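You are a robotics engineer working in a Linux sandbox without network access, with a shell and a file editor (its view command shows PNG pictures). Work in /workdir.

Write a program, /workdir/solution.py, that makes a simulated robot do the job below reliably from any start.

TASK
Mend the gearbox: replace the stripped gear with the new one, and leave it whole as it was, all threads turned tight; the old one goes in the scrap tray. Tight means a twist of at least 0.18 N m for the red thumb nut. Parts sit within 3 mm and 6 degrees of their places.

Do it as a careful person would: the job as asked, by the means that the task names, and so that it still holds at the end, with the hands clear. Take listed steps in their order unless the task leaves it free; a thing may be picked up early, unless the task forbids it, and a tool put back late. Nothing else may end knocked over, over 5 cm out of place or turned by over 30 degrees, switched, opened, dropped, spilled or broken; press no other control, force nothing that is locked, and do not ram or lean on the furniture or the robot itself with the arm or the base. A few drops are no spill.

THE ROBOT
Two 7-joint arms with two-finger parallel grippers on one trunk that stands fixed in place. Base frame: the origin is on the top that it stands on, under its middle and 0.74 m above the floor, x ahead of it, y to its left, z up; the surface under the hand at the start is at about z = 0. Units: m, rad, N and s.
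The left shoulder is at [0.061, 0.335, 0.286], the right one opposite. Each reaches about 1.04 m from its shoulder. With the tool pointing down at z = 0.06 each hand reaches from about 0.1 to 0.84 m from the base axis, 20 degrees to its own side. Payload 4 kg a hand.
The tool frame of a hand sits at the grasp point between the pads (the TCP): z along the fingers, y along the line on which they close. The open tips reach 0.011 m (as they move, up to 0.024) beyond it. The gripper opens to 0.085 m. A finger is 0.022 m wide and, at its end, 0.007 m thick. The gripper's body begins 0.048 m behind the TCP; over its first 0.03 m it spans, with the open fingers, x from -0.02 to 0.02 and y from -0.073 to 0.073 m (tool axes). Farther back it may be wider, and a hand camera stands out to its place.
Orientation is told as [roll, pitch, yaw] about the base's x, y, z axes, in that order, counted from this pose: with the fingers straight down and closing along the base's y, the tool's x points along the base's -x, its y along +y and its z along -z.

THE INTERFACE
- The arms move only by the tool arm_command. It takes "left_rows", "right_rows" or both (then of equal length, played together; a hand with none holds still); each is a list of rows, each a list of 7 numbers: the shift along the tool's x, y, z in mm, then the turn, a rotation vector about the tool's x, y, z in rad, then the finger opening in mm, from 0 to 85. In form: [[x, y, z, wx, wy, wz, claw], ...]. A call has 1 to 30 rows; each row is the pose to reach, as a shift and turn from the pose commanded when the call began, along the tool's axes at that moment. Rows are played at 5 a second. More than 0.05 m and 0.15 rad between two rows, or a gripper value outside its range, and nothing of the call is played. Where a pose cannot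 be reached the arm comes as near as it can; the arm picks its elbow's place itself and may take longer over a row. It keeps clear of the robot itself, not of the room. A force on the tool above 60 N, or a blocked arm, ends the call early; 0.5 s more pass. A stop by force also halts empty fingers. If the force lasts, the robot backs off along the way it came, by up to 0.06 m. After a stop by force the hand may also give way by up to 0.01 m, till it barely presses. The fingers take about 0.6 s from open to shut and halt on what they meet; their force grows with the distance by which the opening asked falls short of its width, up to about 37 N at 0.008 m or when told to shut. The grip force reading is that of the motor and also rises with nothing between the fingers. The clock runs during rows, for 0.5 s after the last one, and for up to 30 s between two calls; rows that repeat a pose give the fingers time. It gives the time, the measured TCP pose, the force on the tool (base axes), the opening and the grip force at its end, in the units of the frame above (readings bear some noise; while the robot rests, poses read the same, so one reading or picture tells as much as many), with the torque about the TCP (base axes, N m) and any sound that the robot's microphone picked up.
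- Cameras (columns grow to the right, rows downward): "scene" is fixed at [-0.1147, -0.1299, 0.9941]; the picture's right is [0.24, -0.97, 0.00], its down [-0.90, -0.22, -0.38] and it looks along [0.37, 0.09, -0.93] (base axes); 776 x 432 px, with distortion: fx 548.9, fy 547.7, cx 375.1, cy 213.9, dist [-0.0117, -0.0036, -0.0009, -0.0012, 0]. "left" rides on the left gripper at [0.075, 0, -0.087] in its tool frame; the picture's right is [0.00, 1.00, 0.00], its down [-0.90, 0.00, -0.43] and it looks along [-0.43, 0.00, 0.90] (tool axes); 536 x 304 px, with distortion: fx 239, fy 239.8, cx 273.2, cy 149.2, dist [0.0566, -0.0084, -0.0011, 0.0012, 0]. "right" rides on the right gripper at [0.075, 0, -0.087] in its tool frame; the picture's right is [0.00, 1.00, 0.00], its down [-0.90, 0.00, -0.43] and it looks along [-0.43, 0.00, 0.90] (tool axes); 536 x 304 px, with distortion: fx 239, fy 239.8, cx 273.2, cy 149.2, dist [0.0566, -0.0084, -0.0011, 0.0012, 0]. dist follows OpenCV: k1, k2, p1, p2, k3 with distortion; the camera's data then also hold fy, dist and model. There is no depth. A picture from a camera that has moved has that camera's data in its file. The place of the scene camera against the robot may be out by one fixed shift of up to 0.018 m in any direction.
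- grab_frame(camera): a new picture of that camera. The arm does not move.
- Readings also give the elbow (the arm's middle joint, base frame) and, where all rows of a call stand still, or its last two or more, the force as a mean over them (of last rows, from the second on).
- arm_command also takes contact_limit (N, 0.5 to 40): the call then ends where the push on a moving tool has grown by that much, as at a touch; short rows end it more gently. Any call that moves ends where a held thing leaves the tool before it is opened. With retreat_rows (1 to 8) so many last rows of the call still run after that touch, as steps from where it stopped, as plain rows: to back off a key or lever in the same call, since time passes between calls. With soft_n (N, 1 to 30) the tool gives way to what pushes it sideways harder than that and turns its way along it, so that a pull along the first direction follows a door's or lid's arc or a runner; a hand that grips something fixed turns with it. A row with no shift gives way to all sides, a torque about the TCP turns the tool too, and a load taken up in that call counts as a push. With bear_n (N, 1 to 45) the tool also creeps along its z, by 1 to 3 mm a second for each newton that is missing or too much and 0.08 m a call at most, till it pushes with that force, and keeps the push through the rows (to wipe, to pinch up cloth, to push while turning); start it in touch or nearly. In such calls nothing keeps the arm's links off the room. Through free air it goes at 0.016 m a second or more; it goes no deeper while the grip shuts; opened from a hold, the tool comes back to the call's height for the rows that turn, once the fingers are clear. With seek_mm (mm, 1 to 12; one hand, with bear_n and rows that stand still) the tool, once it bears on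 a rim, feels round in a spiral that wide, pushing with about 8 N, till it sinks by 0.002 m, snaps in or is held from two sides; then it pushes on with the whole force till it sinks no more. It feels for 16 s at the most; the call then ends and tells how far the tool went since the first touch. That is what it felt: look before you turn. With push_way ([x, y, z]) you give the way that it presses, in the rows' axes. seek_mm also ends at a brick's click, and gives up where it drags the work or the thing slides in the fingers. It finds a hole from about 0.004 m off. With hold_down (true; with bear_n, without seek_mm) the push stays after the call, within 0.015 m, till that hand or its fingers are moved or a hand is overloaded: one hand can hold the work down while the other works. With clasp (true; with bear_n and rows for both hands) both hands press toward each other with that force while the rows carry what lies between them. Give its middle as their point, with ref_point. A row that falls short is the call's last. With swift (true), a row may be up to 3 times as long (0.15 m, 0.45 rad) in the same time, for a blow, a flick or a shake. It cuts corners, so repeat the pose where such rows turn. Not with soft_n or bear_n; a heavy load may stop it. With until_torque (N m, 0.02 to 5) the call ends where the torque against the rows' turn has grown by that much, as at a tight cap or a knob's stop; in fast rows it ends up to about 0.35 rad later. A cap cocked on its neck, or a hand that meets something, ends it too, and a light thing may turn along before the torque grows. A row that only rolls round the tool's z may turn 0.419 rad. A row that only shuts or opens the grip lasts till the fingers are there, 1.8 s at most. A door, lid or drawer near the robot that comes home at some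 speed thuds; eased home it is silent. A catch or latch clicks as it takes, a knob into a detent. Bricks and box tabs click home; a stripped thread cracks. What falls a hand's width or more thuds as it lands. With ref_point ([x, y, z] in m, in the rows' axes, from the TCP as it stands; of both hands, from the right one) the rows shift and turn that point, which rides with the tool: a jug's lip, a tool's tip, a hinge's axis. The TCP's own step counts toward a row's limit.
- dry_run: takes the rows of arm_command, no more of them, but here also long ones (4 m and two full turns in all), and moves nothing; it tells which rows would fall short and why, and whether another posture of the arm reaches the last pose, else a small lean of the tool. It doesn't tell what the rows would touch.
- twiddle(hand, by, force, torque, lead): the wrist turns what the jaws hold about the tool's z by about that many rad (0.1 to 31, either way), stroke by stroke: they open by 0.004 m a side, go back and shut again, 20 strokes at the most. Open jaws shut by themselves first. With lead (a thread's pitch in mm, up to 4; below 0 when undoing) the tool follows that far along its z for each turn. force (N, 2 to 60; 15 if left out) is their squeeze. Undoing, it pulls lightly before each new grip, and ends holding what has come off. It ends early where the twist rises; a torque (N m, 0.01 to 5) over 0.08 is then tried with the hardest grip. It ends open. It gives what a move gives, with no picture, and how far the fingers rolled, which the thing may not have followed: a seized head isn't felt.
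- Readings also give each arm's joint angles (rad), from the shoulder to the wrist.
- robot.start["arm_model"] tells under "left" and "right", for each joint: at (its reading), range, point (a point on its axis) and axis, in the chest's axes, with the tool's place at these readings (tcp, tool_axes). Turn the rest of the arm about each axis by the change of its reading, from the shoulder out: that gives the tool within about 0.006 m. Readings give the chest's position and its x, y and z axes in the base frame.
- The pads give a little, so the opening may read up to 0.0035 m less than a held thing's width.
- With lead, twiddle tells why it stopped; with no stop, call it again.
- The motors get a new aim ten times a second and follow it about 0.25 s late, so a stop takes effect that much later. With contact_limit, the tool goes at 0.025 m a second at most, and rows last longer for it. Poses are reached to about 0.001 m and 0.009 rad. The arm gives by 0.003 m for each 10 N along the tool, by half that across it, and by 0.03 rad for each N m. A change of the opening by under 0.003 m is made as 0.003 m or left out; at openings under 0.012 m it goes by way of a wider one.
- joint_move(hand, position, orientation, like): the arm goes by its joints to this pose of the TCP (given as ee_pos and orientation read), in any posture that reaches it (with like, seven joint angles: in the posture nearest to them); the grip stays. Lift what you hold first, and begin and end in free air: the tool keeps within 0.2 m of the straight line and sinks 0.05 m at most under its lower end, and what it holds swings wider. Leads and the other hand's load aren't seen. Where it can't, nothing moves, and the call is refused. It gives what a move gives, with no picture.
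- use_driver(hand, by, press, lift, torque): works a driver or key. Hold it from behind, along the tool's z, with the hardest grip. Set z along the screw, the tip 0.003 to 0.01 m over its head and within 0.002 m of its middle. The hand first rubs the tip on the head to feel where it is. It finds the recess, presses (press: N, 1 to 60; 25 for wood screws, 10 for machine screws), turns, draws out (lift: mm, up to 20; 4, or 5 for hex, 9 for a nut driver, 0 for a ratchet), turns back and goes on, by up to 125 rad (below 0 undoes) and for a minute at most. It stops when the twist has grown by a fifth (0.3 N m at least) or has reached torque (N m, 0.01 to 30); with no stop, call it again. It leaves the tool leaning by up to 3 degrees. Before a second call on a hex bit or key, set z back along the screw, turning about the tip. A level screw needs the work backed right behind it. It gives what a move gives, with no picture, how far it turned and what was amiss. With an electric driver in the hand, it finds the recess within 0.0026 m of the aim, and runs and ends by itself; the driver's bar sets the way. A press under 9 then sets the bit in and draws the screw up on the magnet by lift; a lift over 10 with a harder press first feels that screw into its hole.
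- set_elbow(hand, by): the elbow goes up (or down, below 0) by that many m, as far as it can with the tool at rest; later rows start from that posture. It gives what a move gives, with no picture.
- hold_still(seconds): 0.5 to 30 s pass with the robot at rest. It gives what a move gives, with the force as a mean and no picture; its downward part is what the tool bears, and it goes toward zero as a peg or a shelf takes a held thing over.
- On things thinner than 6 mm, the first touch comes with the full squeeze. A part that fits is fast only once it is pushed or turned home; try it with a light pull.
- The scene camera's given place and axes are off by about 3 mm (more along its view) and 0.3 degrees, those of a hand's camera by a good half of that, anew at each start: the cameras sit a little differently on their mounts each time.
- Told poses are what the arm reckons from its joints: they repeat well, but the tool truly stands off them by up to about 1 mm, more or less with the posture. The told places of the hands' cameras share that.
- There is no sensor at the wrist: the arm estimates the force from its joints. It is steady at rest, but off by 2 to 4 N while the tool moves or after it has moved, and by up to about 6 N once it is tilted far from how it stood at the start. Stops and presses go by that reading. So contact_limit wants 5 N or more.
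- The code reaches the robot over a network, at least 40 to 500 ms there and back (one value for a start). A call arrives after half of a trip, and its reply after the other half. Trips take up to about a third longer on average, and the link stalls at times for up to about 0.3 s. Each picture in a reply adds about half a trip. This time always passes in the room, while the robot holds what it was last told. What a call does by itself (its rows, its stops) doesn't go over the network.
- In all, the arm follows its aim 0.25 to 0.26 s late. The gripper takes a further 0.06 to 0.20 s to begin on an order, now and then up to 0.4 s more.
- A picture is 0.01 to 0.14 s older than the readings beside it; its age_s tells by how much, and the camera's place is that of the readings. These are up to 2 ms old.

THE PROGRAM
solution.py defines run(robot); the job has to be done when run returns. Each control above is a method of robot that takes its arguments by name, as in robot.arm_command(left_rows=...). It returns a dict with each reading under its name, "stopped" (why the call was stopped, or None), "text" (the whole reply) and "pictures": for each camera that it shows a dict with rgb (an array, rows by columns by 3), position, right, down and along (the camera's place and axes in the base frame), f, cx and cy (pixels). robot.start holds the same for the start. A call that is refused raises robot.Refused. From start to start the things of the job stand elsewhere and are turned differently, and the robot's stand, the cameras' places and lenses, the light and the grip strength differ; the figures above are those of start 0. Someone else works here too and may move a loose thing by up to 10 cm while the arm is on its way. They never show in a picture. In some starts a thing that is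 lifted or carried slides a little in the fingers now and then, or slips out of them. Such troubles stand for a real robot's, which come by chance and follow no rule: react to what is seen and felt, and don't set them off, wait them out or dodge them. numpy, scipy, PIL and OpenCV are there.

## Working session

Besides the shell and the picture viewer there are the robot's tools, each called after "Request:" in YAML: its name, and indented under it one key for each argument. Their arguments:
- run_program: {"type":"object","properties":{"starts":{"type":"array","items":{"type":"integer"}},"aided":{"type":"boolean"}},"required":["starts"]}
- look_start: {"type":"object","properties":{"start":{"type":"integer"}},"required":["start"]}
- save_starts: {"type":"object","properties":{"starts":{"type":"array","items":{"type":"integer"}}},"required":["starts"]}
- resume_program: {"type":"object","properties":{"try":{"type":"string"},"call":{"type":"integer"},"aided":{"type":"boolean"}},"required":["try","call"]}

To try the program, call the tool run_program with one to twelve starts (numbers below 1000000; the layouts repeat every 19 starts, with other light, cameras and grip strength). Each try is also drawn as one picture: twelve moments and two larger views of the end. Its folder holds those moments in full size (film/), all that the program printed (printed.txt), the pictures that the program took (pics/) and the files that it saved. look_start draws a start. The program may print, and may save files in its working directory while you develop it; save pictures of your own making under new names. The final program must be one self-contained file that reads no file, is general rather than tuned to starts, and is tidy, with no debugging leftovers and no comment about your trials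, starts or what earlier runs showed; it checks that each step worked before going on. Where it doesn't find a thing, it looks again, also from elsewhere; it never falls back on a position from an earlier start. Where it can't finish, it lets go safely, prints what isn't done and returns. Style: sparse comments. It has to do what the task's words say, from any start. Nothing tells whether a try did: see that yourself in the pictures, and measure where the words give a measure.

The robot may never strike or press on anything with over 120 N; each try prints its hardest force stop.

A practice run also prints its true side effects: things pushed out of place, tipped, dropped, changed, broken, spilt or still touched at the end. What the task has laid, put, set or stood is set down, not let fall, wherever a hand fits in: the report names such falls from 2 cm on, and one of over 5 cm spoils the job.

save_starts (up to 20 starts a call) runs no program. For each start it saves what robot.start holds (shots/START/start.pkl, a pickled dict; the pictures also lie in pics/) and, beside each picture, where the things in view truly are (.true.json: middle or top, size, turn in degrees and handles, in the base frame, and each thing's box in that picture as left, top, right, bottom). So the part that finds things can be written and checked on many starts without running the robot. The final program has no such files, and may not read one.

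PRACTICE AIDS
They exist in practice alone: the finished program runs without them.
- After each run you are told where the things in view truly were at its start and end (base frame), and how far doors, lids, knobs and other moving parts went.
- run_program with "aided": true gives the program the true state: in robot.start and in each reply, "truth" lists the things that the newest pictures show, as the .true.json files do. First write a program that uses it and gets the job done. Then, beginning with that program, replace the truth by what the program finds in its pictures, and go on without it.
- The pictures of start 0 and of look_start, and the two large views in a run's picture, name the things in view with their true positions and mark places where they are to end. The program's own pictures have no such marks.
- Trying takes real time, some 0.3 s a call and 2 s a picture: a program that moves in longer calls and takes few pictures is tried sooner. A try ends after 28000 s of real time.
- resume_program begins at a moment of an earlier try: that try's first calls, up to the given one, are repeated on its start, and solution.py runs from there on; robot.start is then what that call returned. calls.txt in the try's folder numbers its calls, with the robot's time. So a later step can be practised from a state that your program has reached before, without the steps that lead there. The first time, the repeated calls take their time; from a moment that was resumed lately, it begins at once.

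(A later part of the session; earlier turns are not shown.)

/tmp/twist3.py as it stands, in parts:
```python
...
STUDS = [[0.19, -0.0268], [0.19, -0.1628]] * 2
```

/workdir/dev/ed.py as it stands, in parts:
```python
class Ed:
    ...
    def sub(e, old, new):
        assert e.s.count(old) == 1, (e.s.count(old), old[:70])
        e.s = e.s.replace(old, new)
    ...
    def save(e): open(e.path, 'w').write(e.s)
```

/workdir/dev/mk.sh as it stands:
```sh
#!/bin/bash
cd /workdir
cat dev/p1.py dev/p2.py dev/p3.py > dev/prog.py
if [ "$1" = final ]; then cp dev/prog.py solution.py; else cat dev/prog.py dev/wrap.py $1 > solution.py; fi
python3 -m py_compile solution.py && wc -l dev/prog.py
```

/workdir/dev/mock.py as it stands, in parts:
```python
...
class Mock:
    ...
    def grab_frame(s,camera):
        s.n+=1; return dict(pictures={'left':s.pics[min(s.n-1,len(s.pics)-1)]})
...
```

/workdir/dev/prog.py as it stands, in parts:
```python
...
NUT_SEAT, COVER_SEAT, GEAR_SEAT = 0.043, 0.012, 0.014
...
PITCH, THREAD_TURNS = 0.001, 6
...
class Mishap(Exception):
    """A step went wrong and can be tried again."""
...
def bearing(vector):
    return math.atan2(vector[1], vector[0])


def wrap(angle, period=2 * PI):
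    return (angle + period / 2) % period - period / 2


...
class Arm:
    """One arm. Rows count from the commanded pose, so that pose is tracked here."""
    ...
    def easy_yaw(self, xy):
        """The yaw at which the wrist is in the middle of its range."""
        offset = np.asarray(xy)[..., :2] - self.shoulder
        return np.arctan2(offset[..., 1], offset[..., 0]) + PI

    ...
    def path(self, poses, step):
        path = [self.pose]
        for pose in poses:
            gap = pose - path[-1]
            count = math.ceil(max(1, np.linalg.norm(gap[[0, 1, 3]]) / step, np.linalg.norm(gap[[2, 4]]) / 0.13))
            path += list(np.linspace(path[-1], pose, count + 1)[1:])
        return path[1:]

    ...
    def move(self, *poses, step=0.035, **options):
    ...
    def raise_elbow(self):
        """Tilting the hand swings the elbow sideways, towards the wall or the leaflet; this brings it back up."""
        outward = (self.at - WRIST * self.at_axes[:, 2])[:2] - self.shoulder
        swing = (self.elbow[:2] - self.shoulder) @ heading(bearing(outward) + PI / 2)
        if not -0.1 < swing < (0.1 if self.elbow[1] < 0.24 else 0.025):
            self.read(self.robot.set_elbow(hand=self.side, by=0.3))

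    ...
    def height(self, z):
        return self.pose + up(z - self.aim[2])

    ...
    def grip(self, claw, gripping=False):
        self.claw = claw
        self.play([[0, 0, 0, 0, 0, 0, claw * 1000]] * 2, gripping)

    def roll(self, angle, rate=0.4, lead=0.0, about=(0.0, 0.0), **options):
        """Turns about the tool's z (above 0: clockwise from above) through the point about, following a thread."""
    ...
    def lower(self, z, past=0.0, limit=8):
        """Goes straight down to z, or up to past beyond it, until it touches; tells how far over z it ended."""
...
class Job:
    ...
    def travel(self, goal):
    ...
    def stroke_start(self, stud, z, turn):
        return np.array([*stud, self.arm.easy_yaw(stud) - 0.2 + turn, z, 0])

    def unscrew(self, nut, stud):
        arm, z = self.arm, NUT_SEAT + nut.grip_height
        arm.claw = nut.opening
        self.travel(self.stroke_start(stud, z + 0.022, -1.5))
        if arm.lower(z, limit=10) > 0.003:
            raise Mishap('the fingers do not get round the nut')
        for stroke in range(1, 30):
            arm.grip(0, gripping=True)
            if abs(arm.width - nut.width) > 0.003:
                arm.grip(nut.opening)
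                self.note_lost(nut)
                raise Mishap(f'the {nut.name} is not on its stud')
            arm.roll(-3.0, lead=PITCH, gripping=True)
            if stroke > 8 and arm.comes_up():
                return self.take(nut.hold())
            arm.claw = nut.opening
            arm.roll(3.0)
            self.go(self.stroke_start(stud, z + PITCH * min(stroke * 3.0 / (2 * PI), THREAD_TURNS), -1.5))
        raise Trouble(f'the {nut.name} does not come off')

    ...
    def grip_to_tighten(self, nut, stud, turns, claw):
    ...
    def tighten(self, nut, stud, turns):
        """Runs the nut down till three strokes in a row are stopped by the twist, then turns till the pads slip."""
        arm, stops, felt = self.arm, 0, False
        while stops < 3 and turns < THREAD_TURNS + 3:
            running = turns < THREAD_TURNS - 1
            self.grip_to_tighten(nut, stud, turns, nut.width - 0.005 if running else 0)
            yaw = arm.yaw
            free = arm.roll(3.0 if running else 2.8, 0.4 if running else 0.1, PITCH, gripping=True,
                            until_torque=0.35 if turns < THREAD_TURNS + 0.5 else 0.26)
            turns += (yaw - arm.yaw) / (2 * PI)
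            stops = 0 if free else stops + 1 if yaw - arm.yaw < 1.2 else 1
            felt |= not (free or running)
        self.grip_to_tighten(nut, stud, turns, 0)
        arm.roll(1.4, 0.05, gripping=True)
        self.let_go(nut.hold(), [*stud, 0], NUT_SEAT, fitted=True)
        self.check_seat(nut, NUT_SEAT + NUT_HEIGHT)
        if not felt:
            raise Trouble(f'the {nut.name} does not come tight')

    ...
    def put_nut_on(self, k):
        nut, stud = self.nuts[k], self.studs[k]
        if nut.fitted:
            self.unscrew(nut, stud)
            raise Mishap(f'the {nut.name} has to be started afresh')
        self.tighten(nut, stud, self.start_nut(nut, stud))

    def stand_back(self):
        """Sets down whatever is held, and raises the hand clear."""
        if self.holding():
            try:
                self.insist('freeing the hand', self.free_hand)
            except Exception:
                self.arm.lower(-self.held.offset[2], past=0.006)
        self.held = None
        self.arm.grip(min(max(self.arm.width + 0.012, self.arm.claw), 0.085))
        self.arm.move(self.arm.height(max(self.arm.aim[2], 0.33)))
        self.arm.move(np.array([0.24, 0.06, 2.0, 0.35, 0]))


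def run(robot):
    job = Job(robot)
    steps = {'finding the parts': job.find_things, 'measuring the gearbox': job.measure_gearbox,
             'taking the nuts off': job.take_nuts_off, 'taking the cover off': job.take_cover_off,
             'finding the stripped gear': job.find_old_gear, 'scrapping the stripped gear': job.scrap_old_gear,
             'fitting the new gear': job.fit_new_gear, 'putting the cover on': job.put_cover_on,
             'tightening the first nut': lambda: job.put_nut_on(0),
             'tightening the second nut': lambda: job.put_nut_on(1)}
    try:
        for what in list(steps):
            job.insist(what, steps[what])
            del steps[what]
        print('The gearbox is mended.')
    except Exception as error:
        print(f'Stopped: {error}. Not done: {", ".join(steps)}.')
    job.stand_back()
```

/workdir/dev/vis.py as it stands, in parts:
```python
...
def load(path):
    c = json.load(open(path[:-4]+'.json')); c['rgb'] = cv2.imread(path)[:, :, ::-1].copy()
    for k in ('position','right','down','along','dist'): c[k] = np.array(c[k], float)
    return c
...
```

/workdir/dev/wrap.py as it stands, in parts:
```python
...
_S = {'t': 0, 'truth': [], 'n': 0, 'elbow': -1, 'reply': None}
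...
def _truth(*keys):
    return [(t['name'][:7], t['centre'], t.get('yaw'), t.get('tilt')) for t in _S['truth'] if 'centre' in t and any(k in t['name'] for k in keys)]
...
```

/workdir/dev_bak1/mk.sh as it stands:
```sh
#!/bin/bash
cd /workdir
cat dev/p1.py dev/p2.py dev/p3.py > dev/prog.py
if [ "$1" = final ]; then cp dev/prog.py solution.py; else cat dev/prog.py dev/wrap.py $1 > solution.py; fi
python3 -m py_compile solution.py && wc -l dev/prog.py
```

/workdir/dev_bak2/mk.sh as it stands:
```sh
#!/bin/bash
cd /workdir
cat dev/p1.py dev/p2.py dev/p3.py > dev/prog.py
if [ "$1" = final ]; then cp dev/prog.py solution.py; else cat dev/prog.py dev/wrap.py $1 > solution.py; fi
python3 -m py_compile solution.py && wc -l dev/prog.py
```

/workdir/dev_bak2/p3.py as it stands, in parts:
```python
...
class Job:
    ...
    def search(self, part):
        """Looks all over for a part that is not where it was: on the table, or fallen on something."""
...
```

```bash
cd /workdir && sed -E 's/\(\[0\.19, -0\.[0-9]+, (0\.0[0-9]+)\], (-?[0-9.]+)\)/\1 \2/g' runs/053_start17/printed.txt; python3 - <<'EOF'
import json,glob
f=sorted(glob.glob('/workdir/shots/17/pics/*left.true.json')+glob.glob('/workdir/shots/17/pics/*scene.true.json'))
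for x in f:
    for t in json.load(open(x)) if isinstance(json.load(open(x)),list) else json.load(open(x)).get('things',[]):
        if 'nut' in t.get('name',''): print(t)
EOF
```

```text
stud [0.19, -0.0268] before [0.027 -90.0, 0.05 -59.0, 0.05 -114.0]
  gripped [0.027 -90.0, 0.05 -59.0, 0.05 -114.0]
  rolled  [0.027 -90.0, 0.05 -69.0, 0.05 -114.0]
  opened  [0.027 -90.0, 0.05 -69.0, 0.05 -114.0]
  gripped [0.027 -90.0, 0.05 -69.0, 0.05 -114.0]
  rolled  [0.027 -90.0, 0.05 -71.0, 0.05 -114.0]
  opened  [0.027 -90.0, 0.05 -71.0, 0.05 -114.0]
  gripped [0.027 -90.0, 0.05 -71.0, 0.05 -114.0]
  rolled  [0.027 -90.0, 0.05 -72.0, 0.05 -114.0]
  opened  [0.027 -90.0, 0.05 -72.0, 0.05 -114.0]
stud [0.19, -0.1628] before [0.027 -90.0, 0.05 -72.0, 0.05 -114.0]
  gripped [0.027 -90.0, 0.05 -72.0, 0.05 -114.0]
  rolled  [0.027 -90.0, 0.05 -72.0, 0.05 -115.0]
  opened  [0.027 -90.0, 0.05 -72.0, 0.05 -115.0]
  gripped [0.027 -90.0, 0.05 -72.0, 0.05 -115.0]
  rolled  [0.027 -90.0, 0.05 -72.0, 0.05 -116.0]
  opened  [0.027 -90.0, 0.05 -72.0, 0.05 -116.0]
  gripped [0.027 -90.0, 0.05 -72.0, 0.05 -116.0]
  rolled  [0.027 -90.0, 0.05 -72.0, 0.05 -117.0]
  opened  [0.027 -90.0, 0.05 -72.0, 0.05 -117.0]
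stud [0.19, -0.0268] before [0.027 -90.0, 0.05 -72.0, 0.05 -117.0]
  gripped [0.027 -90.0, 0.05 -72.0, 0.05 -117.0]
  rolled  [0.027 -90.0, 0.05 -73.0, 0.05 -117.0]
  opened  [0.027 -90.0, 0.05 -73.0, 0.05 -117.0]
  gripped [0.027 -90.0, 0.05 -73.0, 0.05 -117.0]
  rolled  [0.027 -90.0, 0.05 -74.0, 0.05 -117.0]
  opened  [0.027 -90.0, 0.05 -74.0, 0.05 -117.0]
  gripped [0.027 -90.0, 0.05 -74.0, 0.05 -117.0]
  rolled  [0.027 -90.0, 0.05 -76.0, 0.05 -117.0]
  opened  [0.027 -90.0, 0.05 -76.0, 0.05 -117.0]
stud [0.19, -0.1628] before [0.027 -90.0, 0.05 -76.0, 0.05 -117.0]
  gripped [0.027 -90.0, 0.05 -76.0, 0.05 -117.0]
  rolled  [0.027 -90.0, 0.05 -76.0, 0.05 -118.0]
  opened  [0.027 -90.0, 0.05 -76.0, 0.05 -118.0]
  gripped [0.027 -90.0, 0.05 -76.0, 0.05 -118.0]
  rolled  [0.027 -90.0, 0.05 -76.0, 0.05 -120.0]
  opened  [0.027 -90.0, 0.05 -76.0, 0.05 -120.0]
  gripped [0.027 -90.0, 0.05 -76.0, 0.05 -120.0]
  rolled  [0.027 -90.0, 0.05 -76.0, 0.05 -121.0]
  opened  [0.027 -90.0, 0.05 -76.0, 0.05 -121.0]
elbow y max 0.1419 cpu 1
{'name': 'red thumb nut', 'centre': [0.19, -0.027, 0.05], 'size': [0.026, 0.026, 0.015], 'yaw': -90.0, 'tilt': 0, 'foot_top_z': [0.043, 0.058]}
{'name': 'red thumb nut', 'centre': [0.19, -0.163, 0.05], 'size': [0.026, 0.026, 0.015], 'yaw': -90.0, 'tilt': 0, 'foot_top_z': [0.043, 0.058]}
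{'name': 'red thumb nut', 'centre': [0.19, -0.027, 0.05], 'size': [0.026, 0.026, 0.015], 'yaw': -90.0, 'tilt': 0, 'foot_top_z': [0.043, 0.058], 'box': [327, 211, 343, 227]}
{'name': 'red thumb nut', 'centre': [0.19, -0.163, 0.05], 'size': [0.026, 0.026, 0.015], 'yaw': -90.0, 'tilt': 0, 'foot_top_z': [0.043, 0.058], 'box': [411, 218, 428, 235]}
```

```bash
cd /workdir && sed -n 275,566p dev/p3.py
```

```text
        pose, score = hunt(views, part.form, part.leans, np.array(middle), span, settle)
        if axes_of(pose)[0, :2] @ heading(part.pose[2]) < 0:
            pose[3:] = (Rotation.from_rotvec(pose[3:]) * Rotation.from_rotvec([0, 0, PI])).as_rotvec()
        return pose, score

    def inspect(self, part):
        """Looks at a stray part from three sides; gives its free pose and the score."""
        self.arm.claw, views = 0.085, []
        top = self.bench.blocks[part.name][0][1]
        offsets = grid(*[np.linspace(-0.2, 0.2, 11)] * 2, np.linspace(-0.6, 0.6, 5), [0, 0.04], [0])
        for yaw in self.arm.easy_yaw(part.pose) + np.array([-1.6, 0, 1.6]):
            poses = offsets + [*part.pose[:2], yaw, top + 0.05 + part.length / 3, 0]
            poses[:, 3] = np.maximum(self.bench.floor(poses, hand_body(0.085), 0.012) + 0.01, poses[:, 3])
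            cost = poses[:, 3] + np.linalg.norm(offsets[:, :3] * [1.5, 1.5, 0.04], axis=1)
            usable = self.arm.reaches(poses) & (poses[:, 3] < 0.35) & in_view([*part.pose[:2], top / 2], poses)
            if (i := self.cheapest(poses, np.where(usable, cost, np.inf))) is not None:
                self.travel(poses[i])
                views.append(self.look_past())
        return self.hunt(part, views, part.pose, 0.02 + part.length / 4) if views else (None, 0.0)

    def locate(self, part):
        """The free pose of a stray part: where it was put, or else anywhere on the table."""
        finds = [self.inspect(part)] if part.name in self.bench.blocks else []
        views, tried = [], []
        for places in self.SURVEY, (), self.SECOND_SURVEY, ():
            if finds and finds[-1][1] > self.FOUND:
                break
            views += self.survey(places) if places else []
            tried.append(self.hunt(part, views, *self.TABLE, tried)[0])
            self.note_astray(part, posed(part.solid, tried[-1])[0])
            finds.append(self.inspect(part))
        pose, score = max(finds, key=lambda find: find[1])
        if score < self.DOUBTFUL:
            raise Trouble(f'the {part.name} is not to be seen')
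        self.note_astray(part, posed(part.solid, pose)[0])
        part.pose[2] += wrap(bearing(axes_of(pose)[0]) - part.pose[2])
        return pose

    def search_tray(self):
        if not any(self.fit_tray(self.survey(places), *self.TABLE) for places in (self.SURVEY, self.SECOND_SURVEY)):
            raise Trouble('the scrap tray is not to be seen')

    # ---- handling

    def holding(self):
        return self.held is not None and self.arm.width > self.held.least_width

    def check_hold(self):
        if self.held and not self.holding():
            raise Mishap(f'the {self.held.part.name} slipped out')

    def go(self, *poses, **options):
        done = self.arm.move(*poses, **options)
        self.check_hold()
        if not done:
            raise Mishap('the hand did not get where it was sent')

    def way_to(self, goal):
        """The route for the hand and what it holds, with room for that to slide down in the fingers."""
        body, hold = hand_body(max(self.arm.claw, self.arm.width)), self.held
        if hold:
            load = tilted(hold.points + hold.offset, -hold.tilt) - [0, 0, 0.6 * hold.part.overlap]
            body = np.concatenate([body, load])
        return self.bench.route(self.arm, goal, body, ('kept free',))

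    def untwist(self):
        """Swings the arm back into its usual posture if tilting has turned its wrist over; tells whether it did."""
        if not self.arm.twisted:
            return False
        self.arm.swing(*self.HOME)
        self.check_hold()
        return not self.arm.twisted

    def travel(self, goal):
        if not self.arm.tilt:
            self.untwist()
        path = self.way_to(goal)
        if path[0, 3] - self.arm.aim[2] > 0.002:
            self.go(path[0], step=0.01 if self.held else 0.03)
        for some in np.array_split(path, len(path) // 3 + 1 if path[:, 4].any() else 1):
            self.go(*some)
            self.arm.raise_elbow()
        if path[-1, 3] - goal[3] > 0.001 and self.arm.lower(goal[3], limit=10) > 0.003:
            self.check_hold()
            raise Mishap('something is in the way of the hand')
        self.check_hold()

    def cheapest(self, poses, cost):
        """Which is the cheapest of the hand poses that the arm can get to, if any."""
        tried = []
        for i in np.argsort(cost):
            if len(tried) > 25 or not np.isfinite(cost[i]):
                break
            if all(np.linalg.norm((poses[i] - pose) * [15, 15, 1, 0, 3]) > 0.25 for pose in tried):
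                if self.arm.can_follow([*self.way_to(poses[i]), poses[i]]):
                    return i
                tried.append(poses[i])
        return self.cheapest(poses, cost) if tried and self.untwist() else None

    def best(self, poses, cost, what):
        if (i := self.cheapest(poses, cost)) is None:
            raise Trouble(f'there is no room to {what}')
        return i

    def choose_grip(self, part, yaw):
        """A hand pose for gripping the part where it stands, and the hold that it gives."""
        easy = self.arm.easy_yaw(part.pose)
        ignore = (part.name, 'kept free', *(('gears', 'studs') if part.fitted else ()))
        if not part.round:
            yaws, slides = part.pose[2] + PI * np.arange(-3, 4), (0, 0.006, 0.012, 0.018)
        elif part.fitted:
            yaws, slides = self.box[2] + np.arange(-0.6, 0.61, 0.1), (0,)
        else:
            yaws, slides = easy + np.arange(-2.6, 2.61, 0.13), (0,)
        reversed_ = (not part.round) * (np.cos(yaws - part.pose[2]) < 0)
        poses, holds, cost = [], [], []
        for tilt in (0,) if part.fitted else (0, -0.13, 0.13, -0.26, 0.26, -0.39, 0.39, -0.52, 0.52):
            for slide in slides:
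                hold = part.hold(tilt, slide)
                some = hand_poses(grid(part.pose[:1], part.pose[1:2], yaws), part.base, hold.offset, tilt)
                room = self.bench.room(some, hand_body(part.opening), ignore)
                price = (0.15 * abs(yaws - (easy if yaw is None else yaw)) + 10 * slide - 60 * room
                         + 5 * (room == 0) + 4 * reversed_ + 0.7 * (tilt != 0) + abs(tilt) + part.repeats(some))
                poses.append(some)
                holds += [hold] * len(some)
                cost.append(np.where(self.arm.reaches(some), price, np.inf))
        poses = np.concatenate(poses)
        i = self.best(poses, np.concatenate(cost), f'grip the {part.name}')
        return poses[i], holds[i]

    def take(self, hold):
        self.held, hold.part.failed = hold, []
        del self.bench.blocks[hold.part.name]

    def pick(self, part, yaw=None):
        arm = self.arm
        for _ in range(4):
            arm.claw = part.opening
            pose, hold = self.choose_grip(part, yaw)
            self.travel(pose + up(0.045))
            if not part.fitted:
                expected = part.pose
                if not self.sight(part):
                    self.note_lost(part)
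                    raise Mishap(f'the {part.name} is not where it was')
                if np.linalg.norm((part.pose - expected) * [1, 1, 0.07]) > 0.008:
                    continue
                turn = pose[2] if part.round else pose[2] + wrap(part.pose[2] - pose[2], PI)
                pose = hand_poses([*part.pose[:2], turn], part.base, hold.offset, pose[4])[0]
                self.go(pose + up(0.04))
            if arm.lower(pose[3], limit=10) < 0.003:
                arm.grip(0, gripping=part.fitted)
                if abs(arm.width - part.width) < 0.0025:
                    return self.take(hold)
                arm.grip(part.opening)
            part.failed.append(pose)
            self.go(arm.height(pose[3] + 0.045), step=0.01)
            if not part.fitted:
                break
        part.astray, part.fitted = True, False
        raise Mishap(f'the {part.name} cannot be gripped as it stands')

    def pick_square(self, part):
        """Grips the part straight from above, moving it to a clear place first if need be."""
        for _ in range(4):
            self.pick(part)
            if self.held.tilt == 0:
                return
            self.put_aside()
        raise Trouble(f'the {part.name} cannot be gripped from above')

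    def bare(self, points, places):
        """Whether the table was seen to be empty under the points at each place."""
        seen = np.nan_to_num([view.sample('table', placed(points, places)) for view in self.views]).max(axis=0)
        return (seen > 0.4).mean(axis=1) > 0.95

    def table_places(self, hold):
        """Places (x, y, hand's yaw) for a held part, with room to take it again; their hand poses and costs."""
        places = grid(np.arange(0.1, 0.43, 0.015), np.arange(-0.34, 0.27, 0.015), np.arange(0, 4.3, PI / 12))
        strain = abs(places[:, 2] - self.arm.easy_yaw(places))
        poses = hand_poses(places, 0, hold.offset, hold.tilt)
        then = np.tile(hold.then.pose, (len(places), 1))
        then[:, :2], then[:, 2] = placed(then[:1, :3], places)[:, 0, :2], then[:, 2] + places[:, 2]
        then = self.arm.easiest(then)
        keep = (strain < (1.9 if hold.part.astray else 1.2)) & self.arm.reaches(poses) & self.arm.reaches(then)
        keep &= np.linalg.norm(places[:, :2] - self.arm.shoulder, axis=1) > 0.27
        ignore = hold.part.name,
        keep &= self.bench.floor(places, hold.points * [1, 1, 0], 0.012, ignore) <= 0
        places, strain, poses, then = places[keep], strain[keep], poses[keep], then[keep]
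        if not keep.any():
            return places, poses, strain
        room = np.minimum(self.bench.room(poses + up(0.005 * hold.part.astray), hand_body(hold.opening), ignore),
                          self.bench.room(then + up(0.002 * hold.part.astray), hand_body(hold.then.opening), ignore))
        cost = (np.linalg.norm(places[:, :2] - self.box[:2], axis=1) + 0.03 * strain - 20 * room
                + 0.3 * ~self.bare(hold.points * [1.1, 1.2, 0], places))
        return places, poses, np.where(room > 0.004, cost, np.inf)

    def free_place(self, hold):
        places, poses, cost = self.table_places(hold)
        return places[self.best(poses, cost, f'put the {hold.part.name} down')]

    def let_go(self, hold, place, base, fitted=False):
        self.held = None
        self.arm.grip(hold.opening)
        if hold.part.astray:
            self.note_astray(hold.part, placed(hold.points[:len(hold.part.solid)], place)[0])
            hold.part.pose[2] += place[2]
        else:
            self.note(hold.part, place, base, fitted)
        self.go(self.arm.drawn_back(0.035), step=0.01)

    def put_down(self, place, base):
        """An early touch means something in the way; at two places running, that the part hangs low."""
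        hold, part, blocks = self.held, self.held.part, self.bench.blocks
        pose = hand_poses(place, base, hold.offset, hold.tilt)[0]
        self.travel(pose + up(0.04 + 0.6 * part.overlap))
        left = self.arm.lower(pose[3], past=0.012, limit=6)
        self.check_hold()
        if blocks.pop('unknown', None) is None and left > (0.012 if part.astray else 0.005):
            blocks['unknown'] = [post(place, part.breadth / 2, base + left)]
            raise Mishap(f'something is in the way of the {part.name}')
        self.let_go(hold, place, base)

    def put_aside(self):
        self.put_down(self.free_place(self.held), 0.0)

    def hold_over(self, place, base, gap):
        """Brings the held part to gap over its seat, by how it is seen to lie in the fingers; gives the seated pose."""
        part, offset, arm = self.held.part, self.held.offset, self.arm
        self.travel(hand_poses(place, base + gap + 0.006, offset, 0)[0])
        hand = np.array([*arm.at[:2], bearing(-arm.at_axes[:, 0])])
        guess = [*placed(offset[None], hand)[0, 0, :2], hand[2]]
        pose, score = fit([self.look()], part.held_shape(arm.at[2] + offset[2]), guess, 0.009, 0, 0.001)
        if (score < 0.3 or np.linalg.norm(pose[:2] - guess[:2]) > 0.0025) and part.regrips < 2:
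            part.regrips += 1
            raise Mishap(f'the {part.name} has slid in the fingers')
        if score > 0.3:
            offset[0] = (pose - hand)[:2] @ heading(hand[2])
        seated = hand_poses(place, base, offset, 0)[0]
        self.go(seated + up(gap))
        return seated

    def slide_on(self, seated, slack):
        """Lowers the held part over its pin or studs till within slack of the seated height."""
        arm = self.arm
        if arm.lower(seated[3], past=0.003) > slack:
            self.check_hold()
            arm.press(8, seek_mm=3)
        self.check_hold()
        if arm.at[2] - seated[3] > slack:
            raise Mishap(f'the {self.held.part.name} does not go on')

    def check_seat(self, part, top):
        """Feels with the shut fingers that the fitted part stands no higher than it should."""
        self.arm.grip(0)
        self.go(np.array([*part.pose[:2], self.arm.yaw, self.arm.aim[2], 0]))
        proud = self.arm.lower(top + TIP, past=0.004, limit=6)
        self.arm.move(self.arm.pose + up(0.015), step=0.008)
        if proud > 0.0018:
            self.note(part, part.pose, part.base + proud, fitted=True)
            raise Mishap(f'the {part.name} stands proud')

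    # ---- mishaps

    def insist(self, what, step):
        """Runs a step, and after a mishap sets things right and runs it again."""
        for attempt in range(16):
            try:
                if attempt:
                    self.free_hand()
                    for part in self.parts:
                        if part.astray:
                            self.set_right(part)
                return step()
            except Mishap as mishap:
                print(f'{mishap}; trying again')
        raise Trouble(f'{what} keeps going wrong')

    def free_hand(self):
        if self.holding():
            part = self.held.part
            self.go(self.arm.pose + up(0.02), step=0.005)
            self.put_aside()
            part.astray = True
        elif self.held:
            part, self.held = self.held.part, None
            part.pose[2] = self.arm.yaw + part.pose[2] * part.astray
            self.note_lost(part)

    def set_right(self, part):
        """Finds a stray part and, step by step, stands it upright on the bare table, unless it is on its seat."""
```

```bash
cd /workdir && cat dev/ed.py; cat dev/h.sh; cat dev/res.py | head -60; sed -n 1,50p dev/p1.py; tail -5 runs/041_start11/calls.txt; tail -3 runs/042_start11/calls.txt
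```

```text
class Ed:
    def __init__(e, path): e.path = path; e.s = open(path).read()
    def sub(e, old, new):
        assert e.s.count(old) == 1, (e.s.count(old), old[:70])
        e.s = e.s.replace(old, new)
    def method(e, name, new):
        s = e.s; a = s.index('    def %s(' % name)
        ends = [i for i in (s.find('\n    def ', a + 5), s.find('\n    # ---- ', a), s.find('\n    @', a), s.find('\n\ndef ', a), s.find('\n\nclass ', a), s.find('\n\n# ----', a)) if i > 0] or [len(s)]
        e.s = s[:a] + new.strip('\n') + '\n' + s[min(ends):] if new else s[:a] + s[min(ends) + 1:]
    def save(e): open(e.path, 'w').write(e.s)
#!/bin/bash
# recovery lines of runs
for r in "$@"; do echo "== $r"; grep -h "DROP\|HUNT\|HANDHOLD\|MISHAP\|TROUBLE\|Error\|REFUSED\|CHEAT\|leant" $r/log.txt | grep -v "test drop" | sed "s/np.float64//g; s/ cpu.*//; s/  */ /g; s/truth//; s/[][(),]//g; s/ az [-0-9]*//; s/\(\.[0-9][0-9][0-9]\)[0-9]/\1/g; s/ [0-9]* / /" | cut -c1-130 | head -${N:-45}; done


# ---- development only: goes on from a saved hunt
def _resume(robot, run, k):
    d = _pickle.load(open('/workdir/runs/%s/hunt%02d.pkl' % (run, k), 'rb'))
    j = Job(robot); j.bench.blocks, j.mount, j.tint = d['blocks'], d['mount'], d['tint']
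    for p, (n, pose, astray) in zip(j.parts, d['parts']):
        p.pose, p.astray = pose, astray
        if p.name in d['blocks'] and not astray: p.base = d['blocks'][p.name][0][1] - p.height
    def pose_of(c): return np.array([*c.mean(axis=0), bearing(c[3] - c[0])])
    j.box, j.tray = pose_of(d['blocks']['gearbox'][0][0]), pose_of(d['blocks']['tray'][0][0])
    j.studs = np.array([o.mean(axis=0) for o, h in d['blocks']['studs']])
    c = d['blocks']['leaflet'][0][0]; way = (c[3] - c[0]) / np.linalg.norm(c[3] - c[0])
    face = grid(np.linspace(0, 1, 20), np.linspace(-0.5, 0.5, 20))[:, [0, 1, 0]]
    j.leaflet = placed(face * [LEAFLET_LEAN, LEAFLET_WIDTH, LEAFLET_HEIGHT], [*((c[0] + c[1]) / 2 + 0.004 * way), bearing(way)])[0]
    w = _pickle.load(open('/workdir/runs/%s/hunt01.pkl' % run, 'rb'))
    j.views = [View(p, j.mount, j.tint) for p, m in w['views']]
    a = j.arm; easy = a.easy_yaw(a.at); a.yaw = easy + wrap(bearing(-a.axes[:, 0]) - easy)
    return j, [p for p in j.parts if p.name == d['part']][0]
_ODDS = {}
def _run(robot):
    j, part = _resume(robot, *_FROM)
    part.astray = True
    def step():
        if part.astray: raise Mishap('resumed')
    try: j.insist('test', step); print('stood up', part.pose)
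    except Exception as error: print('FAILED', repr(error))
"""Mends the gearbox: nuts and cover off, stripped gear to the tray, new gear in, cover and nuts on.

A flat pose is (x, y, yaw); a hand pose is (x, y, yaw, z, tilt), the tilt being about the line on
which the fingers close; a free pose is a part's middle and a rotation vector. Units: m, rad, N.
"""
import math
from collections import namedtuple
from functools import cached_property

import cv2
import numpy as np
from scipy.optimize import least_squares
from scipy.spatial.transform import Rotation

PI = math.pi

# Sizes of the parts.
STUD = 0.068            # from the middle of the gearbox to each stud
IDLER = 0.0105          # from the middle of the gearbox to the pin of the stripped gear
NUT_SEAT, COVER_SEAT, GEAR_SEAT = 0.043, 0.012, 0.014
NUT_HEIGHT, COVER_HEIGHT, GEAR_HEIGHT = 0.015, 0.031, 0.020
PIN_TOP, TRAY_FLOOR = 0.0375, 0.004
LEAFLET_WIDTH, LEAFLET_HEIGHT, LEAFLET_LEAN, LEAFLET_DEPTH = 0.42, 0.265, 0.135, 0.195
PITCH, THREAD_TURNS = 0.001, 6

TIP = 0.024             # fingertips beyond the TCP
WRIST = 0.31            # wrist behind the TCP
CAMERA, CAMERA_TILT = (-0.075, 0, 0.087), 0.445


class Mishap(Exception):
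    """A step went wrong and can be tried again."""


class Trouble(Exception):
    """The job cannot go on."""


def heading(yaw):
    return np.array([math.cos(yaw), math.sin(yaw)])


def bearing(vector):
    return math.atan2(vector[1], vector[0])


def wrap(angle, period=2 * PI):
    return (angle + period / 2) % period - period / 2


656 1204.1 s arm_command
657 1204.2 s grab_frame
658 1205.4 s arm_command
659 1207.5 s arm_command
660 1210.0 s arm_command
562 1048.2 s arm_command
563 1050.8 s arm_command
564 1053.4 s arm_command
```

```bash
cd /workdir && grep "\] tighten" runs/042_start11/log.txt | cut -c1-330; cat > /tmp/twist4.py <<'EOF'

def _run(robot):
    a = Arm(robot, 'left'); easy = a.easy_yaw(a.at); a.yaw = easy + wrap(bearing(-a.axes[:, 0]) - easy)
    def nuts():
        robot.grab_frame(camera='left'); return [t[2] for t in _truth('nut')]
    for stud in STUDS:
        z = NUT_SEAT + 0.0278; y0 = a.easy_yaw(stud) + 1.3
        a.claw = 0.038
        a.move(a.height(0.14), np.array([*stud, y0, 0.14, 0])); a.raise_elbow(); a.move(np.array([*stud, y0, z + 0.03, 0])); print('stud', stud, 'before', nuts())
        a.lower(z); out = []
        for k in range(14):
            a.grip(0, gripping=True)
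            a.roll(1.4, 0.05, gripping=True)
            if 'crack' in _S['reply']['text']: print('CRACK', k)
            a.grip(0.038); out.append(nuts())
            a.move(np.array([*stud, y0, z, 0]))
        print(out)
        a.move(np.array([*stud, a.yaw, z + 0.04, 0]))
EOF
python3 - <<'EOF'
import re
s=[[float(x) for x in re.findall(r'-?\d+\.\d+',l.split('nut',1)[1].split('->')[0])][:2] for l in open('/workdir/runs/042_start11/log.txt') if '] tighten' in l]
print(s); open('/tmp/twist4.py','a').write('STUDS = %r\n' % s)
EOF
dev/mk.sh /tmp/twist4.py
```

```text
[474 877] tighten first nut [0.1402 0.0228] 0.3827038861596536 -> None [('new gea', [0.14, -0.034, 0.024], 13.0, 0), ('gearbox', [0.14, -0.046, 0.028], -90.0, 0), ('red thu', [0.14, 0.023, 0.051], -70.0, 0), ('red thu', [0.189, 0.097, 0.008], -89.0, 0), ('strippe', [-0.002, -0.197, 0.014], -156.0, 0)] cpu 0.2
[561 1047] tighten second nut [ 0.1402 -0.113 ] 0.38207023452781613 -> None [('new gea', [0.14, -0.034, 0.024], 13.0, 0), ('gearbox', [0.14, -0.046, 0.027], -90.0, 0), ('red thu', [0.14, 0.023, 0.05], -70.0, 0), ('red thu', [0.14, -0.113, 0.05], -76.0, 0), ('strippe', [-0.002, -0.197, 0.014], -156.0, 0)] cpu 0.2
[[0.1402, 0.0228], [0.1402, -0.113]]
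1543 dev/prog.py
```

Request:
resume_program:
  try: "042_start11"
  call: 564
  aided: true

```text
start 11: the program ran to its end; ended at 1401 s after 151 calls; force stops 0; side effects: none; picture: runs/054_start11/film.png
truly, at the start (base frame, m): steel pinion middle [0.14, -0.007, 0.024], turned -77.0 degrees; drive gear middle [0.14, -0.072, 0.024], turned -84.0 degrees; new gear middle [0.261, 0.122, 0.01], turned 145.0 degrees; gearbox cover middle [0.14, -0.045, 0.028], turned -90.0 degrees; red thumb nut middle [0.14, 0.023, 0.05], turned -90.0 degrees; red thumb nut middle [0.14, -0.113, 0.05], turned -90.0 degrees; stripped gear middle [0.14, -0.034, 0.024], turned -90.0 degrees; scrap tray top [-0.001, -0.197, 0.004], turned -79.0 degrees; leaflet middle [0.303, -0.158, 0.133], turned -91.0 degrees; leaflet middle [0.474, -0.655, 0.133], turned -90.0 degrees; gear pack middle [0.157, -0.44, 0.01], turned 7.0 degrees; red card box left lid wing middle [0.242, -0.558, 0.002], turned to 0.0 degrees (shut 90.0, open 0.0); red card box lid flap middle [0.312, -0.655, 0.002], turned to 0.0 degrees (shut 90.0, open 0.0); red card box left back ear middle [0.162, -0.548, 0.002], turned to 0.0 degrees (shut 90.0, open 0.0)
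truly, at the end (base frame, m): steel pinion middle [0.14, -0.007, 0.024], turned -79.0 degrees; drive gear middle [0.14, -0.072, 0.024], turned -86.0 degrees; new gear middle [0.14, -0.034, 0.024], turned 13.0 degrees; gearbox cover middle [0.14, -0.046, 0.027], turned -90.0 degrees; red thumb nut middle [0.14, 0.023, 0.05], turned -101.0 degrees; red thumb nut middle [0.14, -0.113, 0.05], turned -98.0 degrees; stripped gear middle [-0.002, -0.197, 0.014], turned -156.0 degrees; scrap tray top [-0.001, -0.197, 0.004], turned -79.0 degrees; leaflet middle [0.303, -0.158, 0.133], turned -91.0 degrees; scrap tray middle [-0.001, -0.197, 0.011], turned -79.0 degrees; gear pack middle [0.157, -0.44, 0.01], turned 7.0 degrees; motor pack middle [0.062, -0.44, 0.012], turned -6.0 degrees; red card box lid middle [0.24, -0.655, 0.002], turned to -0.0 degrees (shut 90.0, open 0.0); red card box right lid wing middle [0.242, -0.752, 0.002], turned to 0.0 degrees (shut 90.0, open 0.0); leaflet middle [0.474, -0.655, 0.133], turned -90.0 degrees; red card box back wall middle [0.163, -0.655, 0.002], turned to -0.0 degrees (shut 90.0, open 0.0)
truly, parts that move: red card box left lid wing turns from 90 (shut) to 0 (open) degrees: 0 at the start, 0 to 0 on the way, 0 at the end; red card box lid flap turns from 90 (shut) to 0 (open) degrees: 0 at the start, 0 to 0 on the way, 0 at the end; red card box left back ear turns from 90 (shut) to 0 (open) degrees: 0 at the start, 0 to 0 on the way, 0 at the end; red card box lid turns from 90 (shut) to 0 (open) degrees: -0 at the start, -0 to -0 on the way, -0 at the end; red card box right lid wing turns from 90 (shut) to 0 (open) degrees: 0 at the start, 0 to 0 on the way, 0 at the end; red card box back wall turns from 90 (shut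) to 0 (open) degrees: -0 at the start, -0 to -0 on the way, -0 at the end; red card box right back ear turns from 90 (shut) to 0 (open) degrees: 0 at the start, 0 to 0 on the way, 0 at the end; red card box left side turns from 90 (shut) to 0 (open) degrees: 0 at the start, 0 to 0 on the way, 0 at the end
stud [0.1402, 0.0228] before [-70.0, -76.0]
[[-82.0, -76.0], [-84.0, -76.0], [-86.0, -76.0], [-88.0, -76.0], [-89.0, -76.0], [-91.0, -76.0], [-93.0, -76.0], [-94.0, -76.0], [-95.0, -76.0], [-97.0, -76.0], [-98.0, -76.0], [-99.0, -76.0], [-100.0, -76.0], [-101.0, -76.0]]
stud [0.1402, -0.113] before [-101.0, -76.0]
[[-101.0, -78.0], [-101.0, -80.0], [-101.0, -81.0], [-101.0, -83.0], [-101.0, -85.0], [-101.0, -86.0], [-101.0, -88.0], [-101.0, -89.0], [-101.0, -91.0], [-101.0, -92.0], [-101.0, -94.0], [-101.0, -95.0], [-101.0, -97.0], [-101.0, -98.0]]
elbow y max 0.208 cpu 2
```

```bash
cd /workdir && python3 - <<'EOF'
import sys; sys.path.insert(0, 'dev')
from ed import Ed
e = Ed('dev/p3.py')
e.sub('''    def unscrew(self, nut, stud):
        arm, z = self.arm, NUT_SEAT + nut.grip_height
        arm.claw = nut.opening
        self.travel(self.stroke_start(stud, z + 0.022, -1.5))
        if arm.lower(z, limit=10) > 0.003:
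            raise Mishap('the fingers do not get round the nut')
''', '''    def get_round(self, nut, stud, turn):
        z = NUT_SEAT + nut.grip_height
        self.arm.claw = nut.opening
        self.travel(self.stroke_start(stud, z + 0.022, turn))
        if self.arm.lower(z, limit=10) > 0.003:
            raise Mishap('the fingers do not get round the nut')

    def unscrew(self, nut, stud):
        arm, z = self.arm, NUT_SEAT + nut.grip_height
        self.get_round(nut, stud, -1.5)
''')
e.sub('''        self.grip_to_tighten(nut, stud, turns, 0)
        arm.roll(1.4, 0.05, gripping=True)
''', '''        for _ in range(3):
            self.grip_to_tighten(nut, stud, turns, 0)
            arm.roll(1.4, 0.05, gripping=True)
''')
e.sub('''    def stand_back(self):
''', '''    def tighten_again(self):
        """The second nut draws the cover down and so eases the first: both are gone over once more."""
        for k, nut in enumerate(self.nuts):
            if not nut.fitted:
                self.put_nut_on(k)
        for nut, stud in zip(self.nuts, self.studs):
            self.get_round(nut, stud, 1.5)
            self.tighten(nut, stud, THREAD_TURNS)

    def stand_back(self):
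''')
e.sub('''             'tightening the first nut': lambda: job.put_nut_on(0),
             'tightening the second nut': lambda: job.put_nut_on(1)}
''', '''             'putting the first nut on': lambda: job.put_nut_on(0),
             'putting the second nut on': lambda: job.put_nut_on(1), 'tightening both nuts': job.tighten_again}
''')
e.save()
EOF
cat > dev/tight2.py <<'EOF'
import sys,re
for run in sys.argv[1:]:
    eng={}; last=None; seq=[]; out=[]; grip=''
    for l in open(run+'/log.txt'):
        if 'fit red z 0.07' in l:
            m=re.search(r"\('red thu', \[[^\]]*\], [\d.]+, (-?[\d.]+)",l); last=float(m.group(1)) if m else None; seq=[]
        if 'until_torque' in l: seq.append('S' if 'stopped' in l else '.')
        if 'FINISH' in l: grip=l.split()[6]
        if '] tighten' in l:
            name=l.split()[3]; eng.setdefault(name,last)
            stud=[float(x) for x in re.findall(r'-?\d+\.\d+',l.split('nut',1)[1].split('->')[0])][:2]
            f=[float(m[3]) for m in re.findall(r"\('red thu', \[(-?[\d.]+), (-?[\d.]+), ([\d.]+)\], (-?[\d.]+)",l) if abs(float(m[0])-stud[0])+abs(float(m[1])-stud[1])<0.004]
            out.append('%s %3s %s'%(name,int((eng[name]-f[0]+180)%360-180) if f and eng[name] is not None else '?',''.join(seq).lstrip('.'))); seq=[]
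    print(run[-8:], 'grip', grip, ' | '.join(out))
EOF
dev/mk.sh; awk 'length>120' dev/prog.py | wc -l
```

```text
1557 dev/prog.py
0
```

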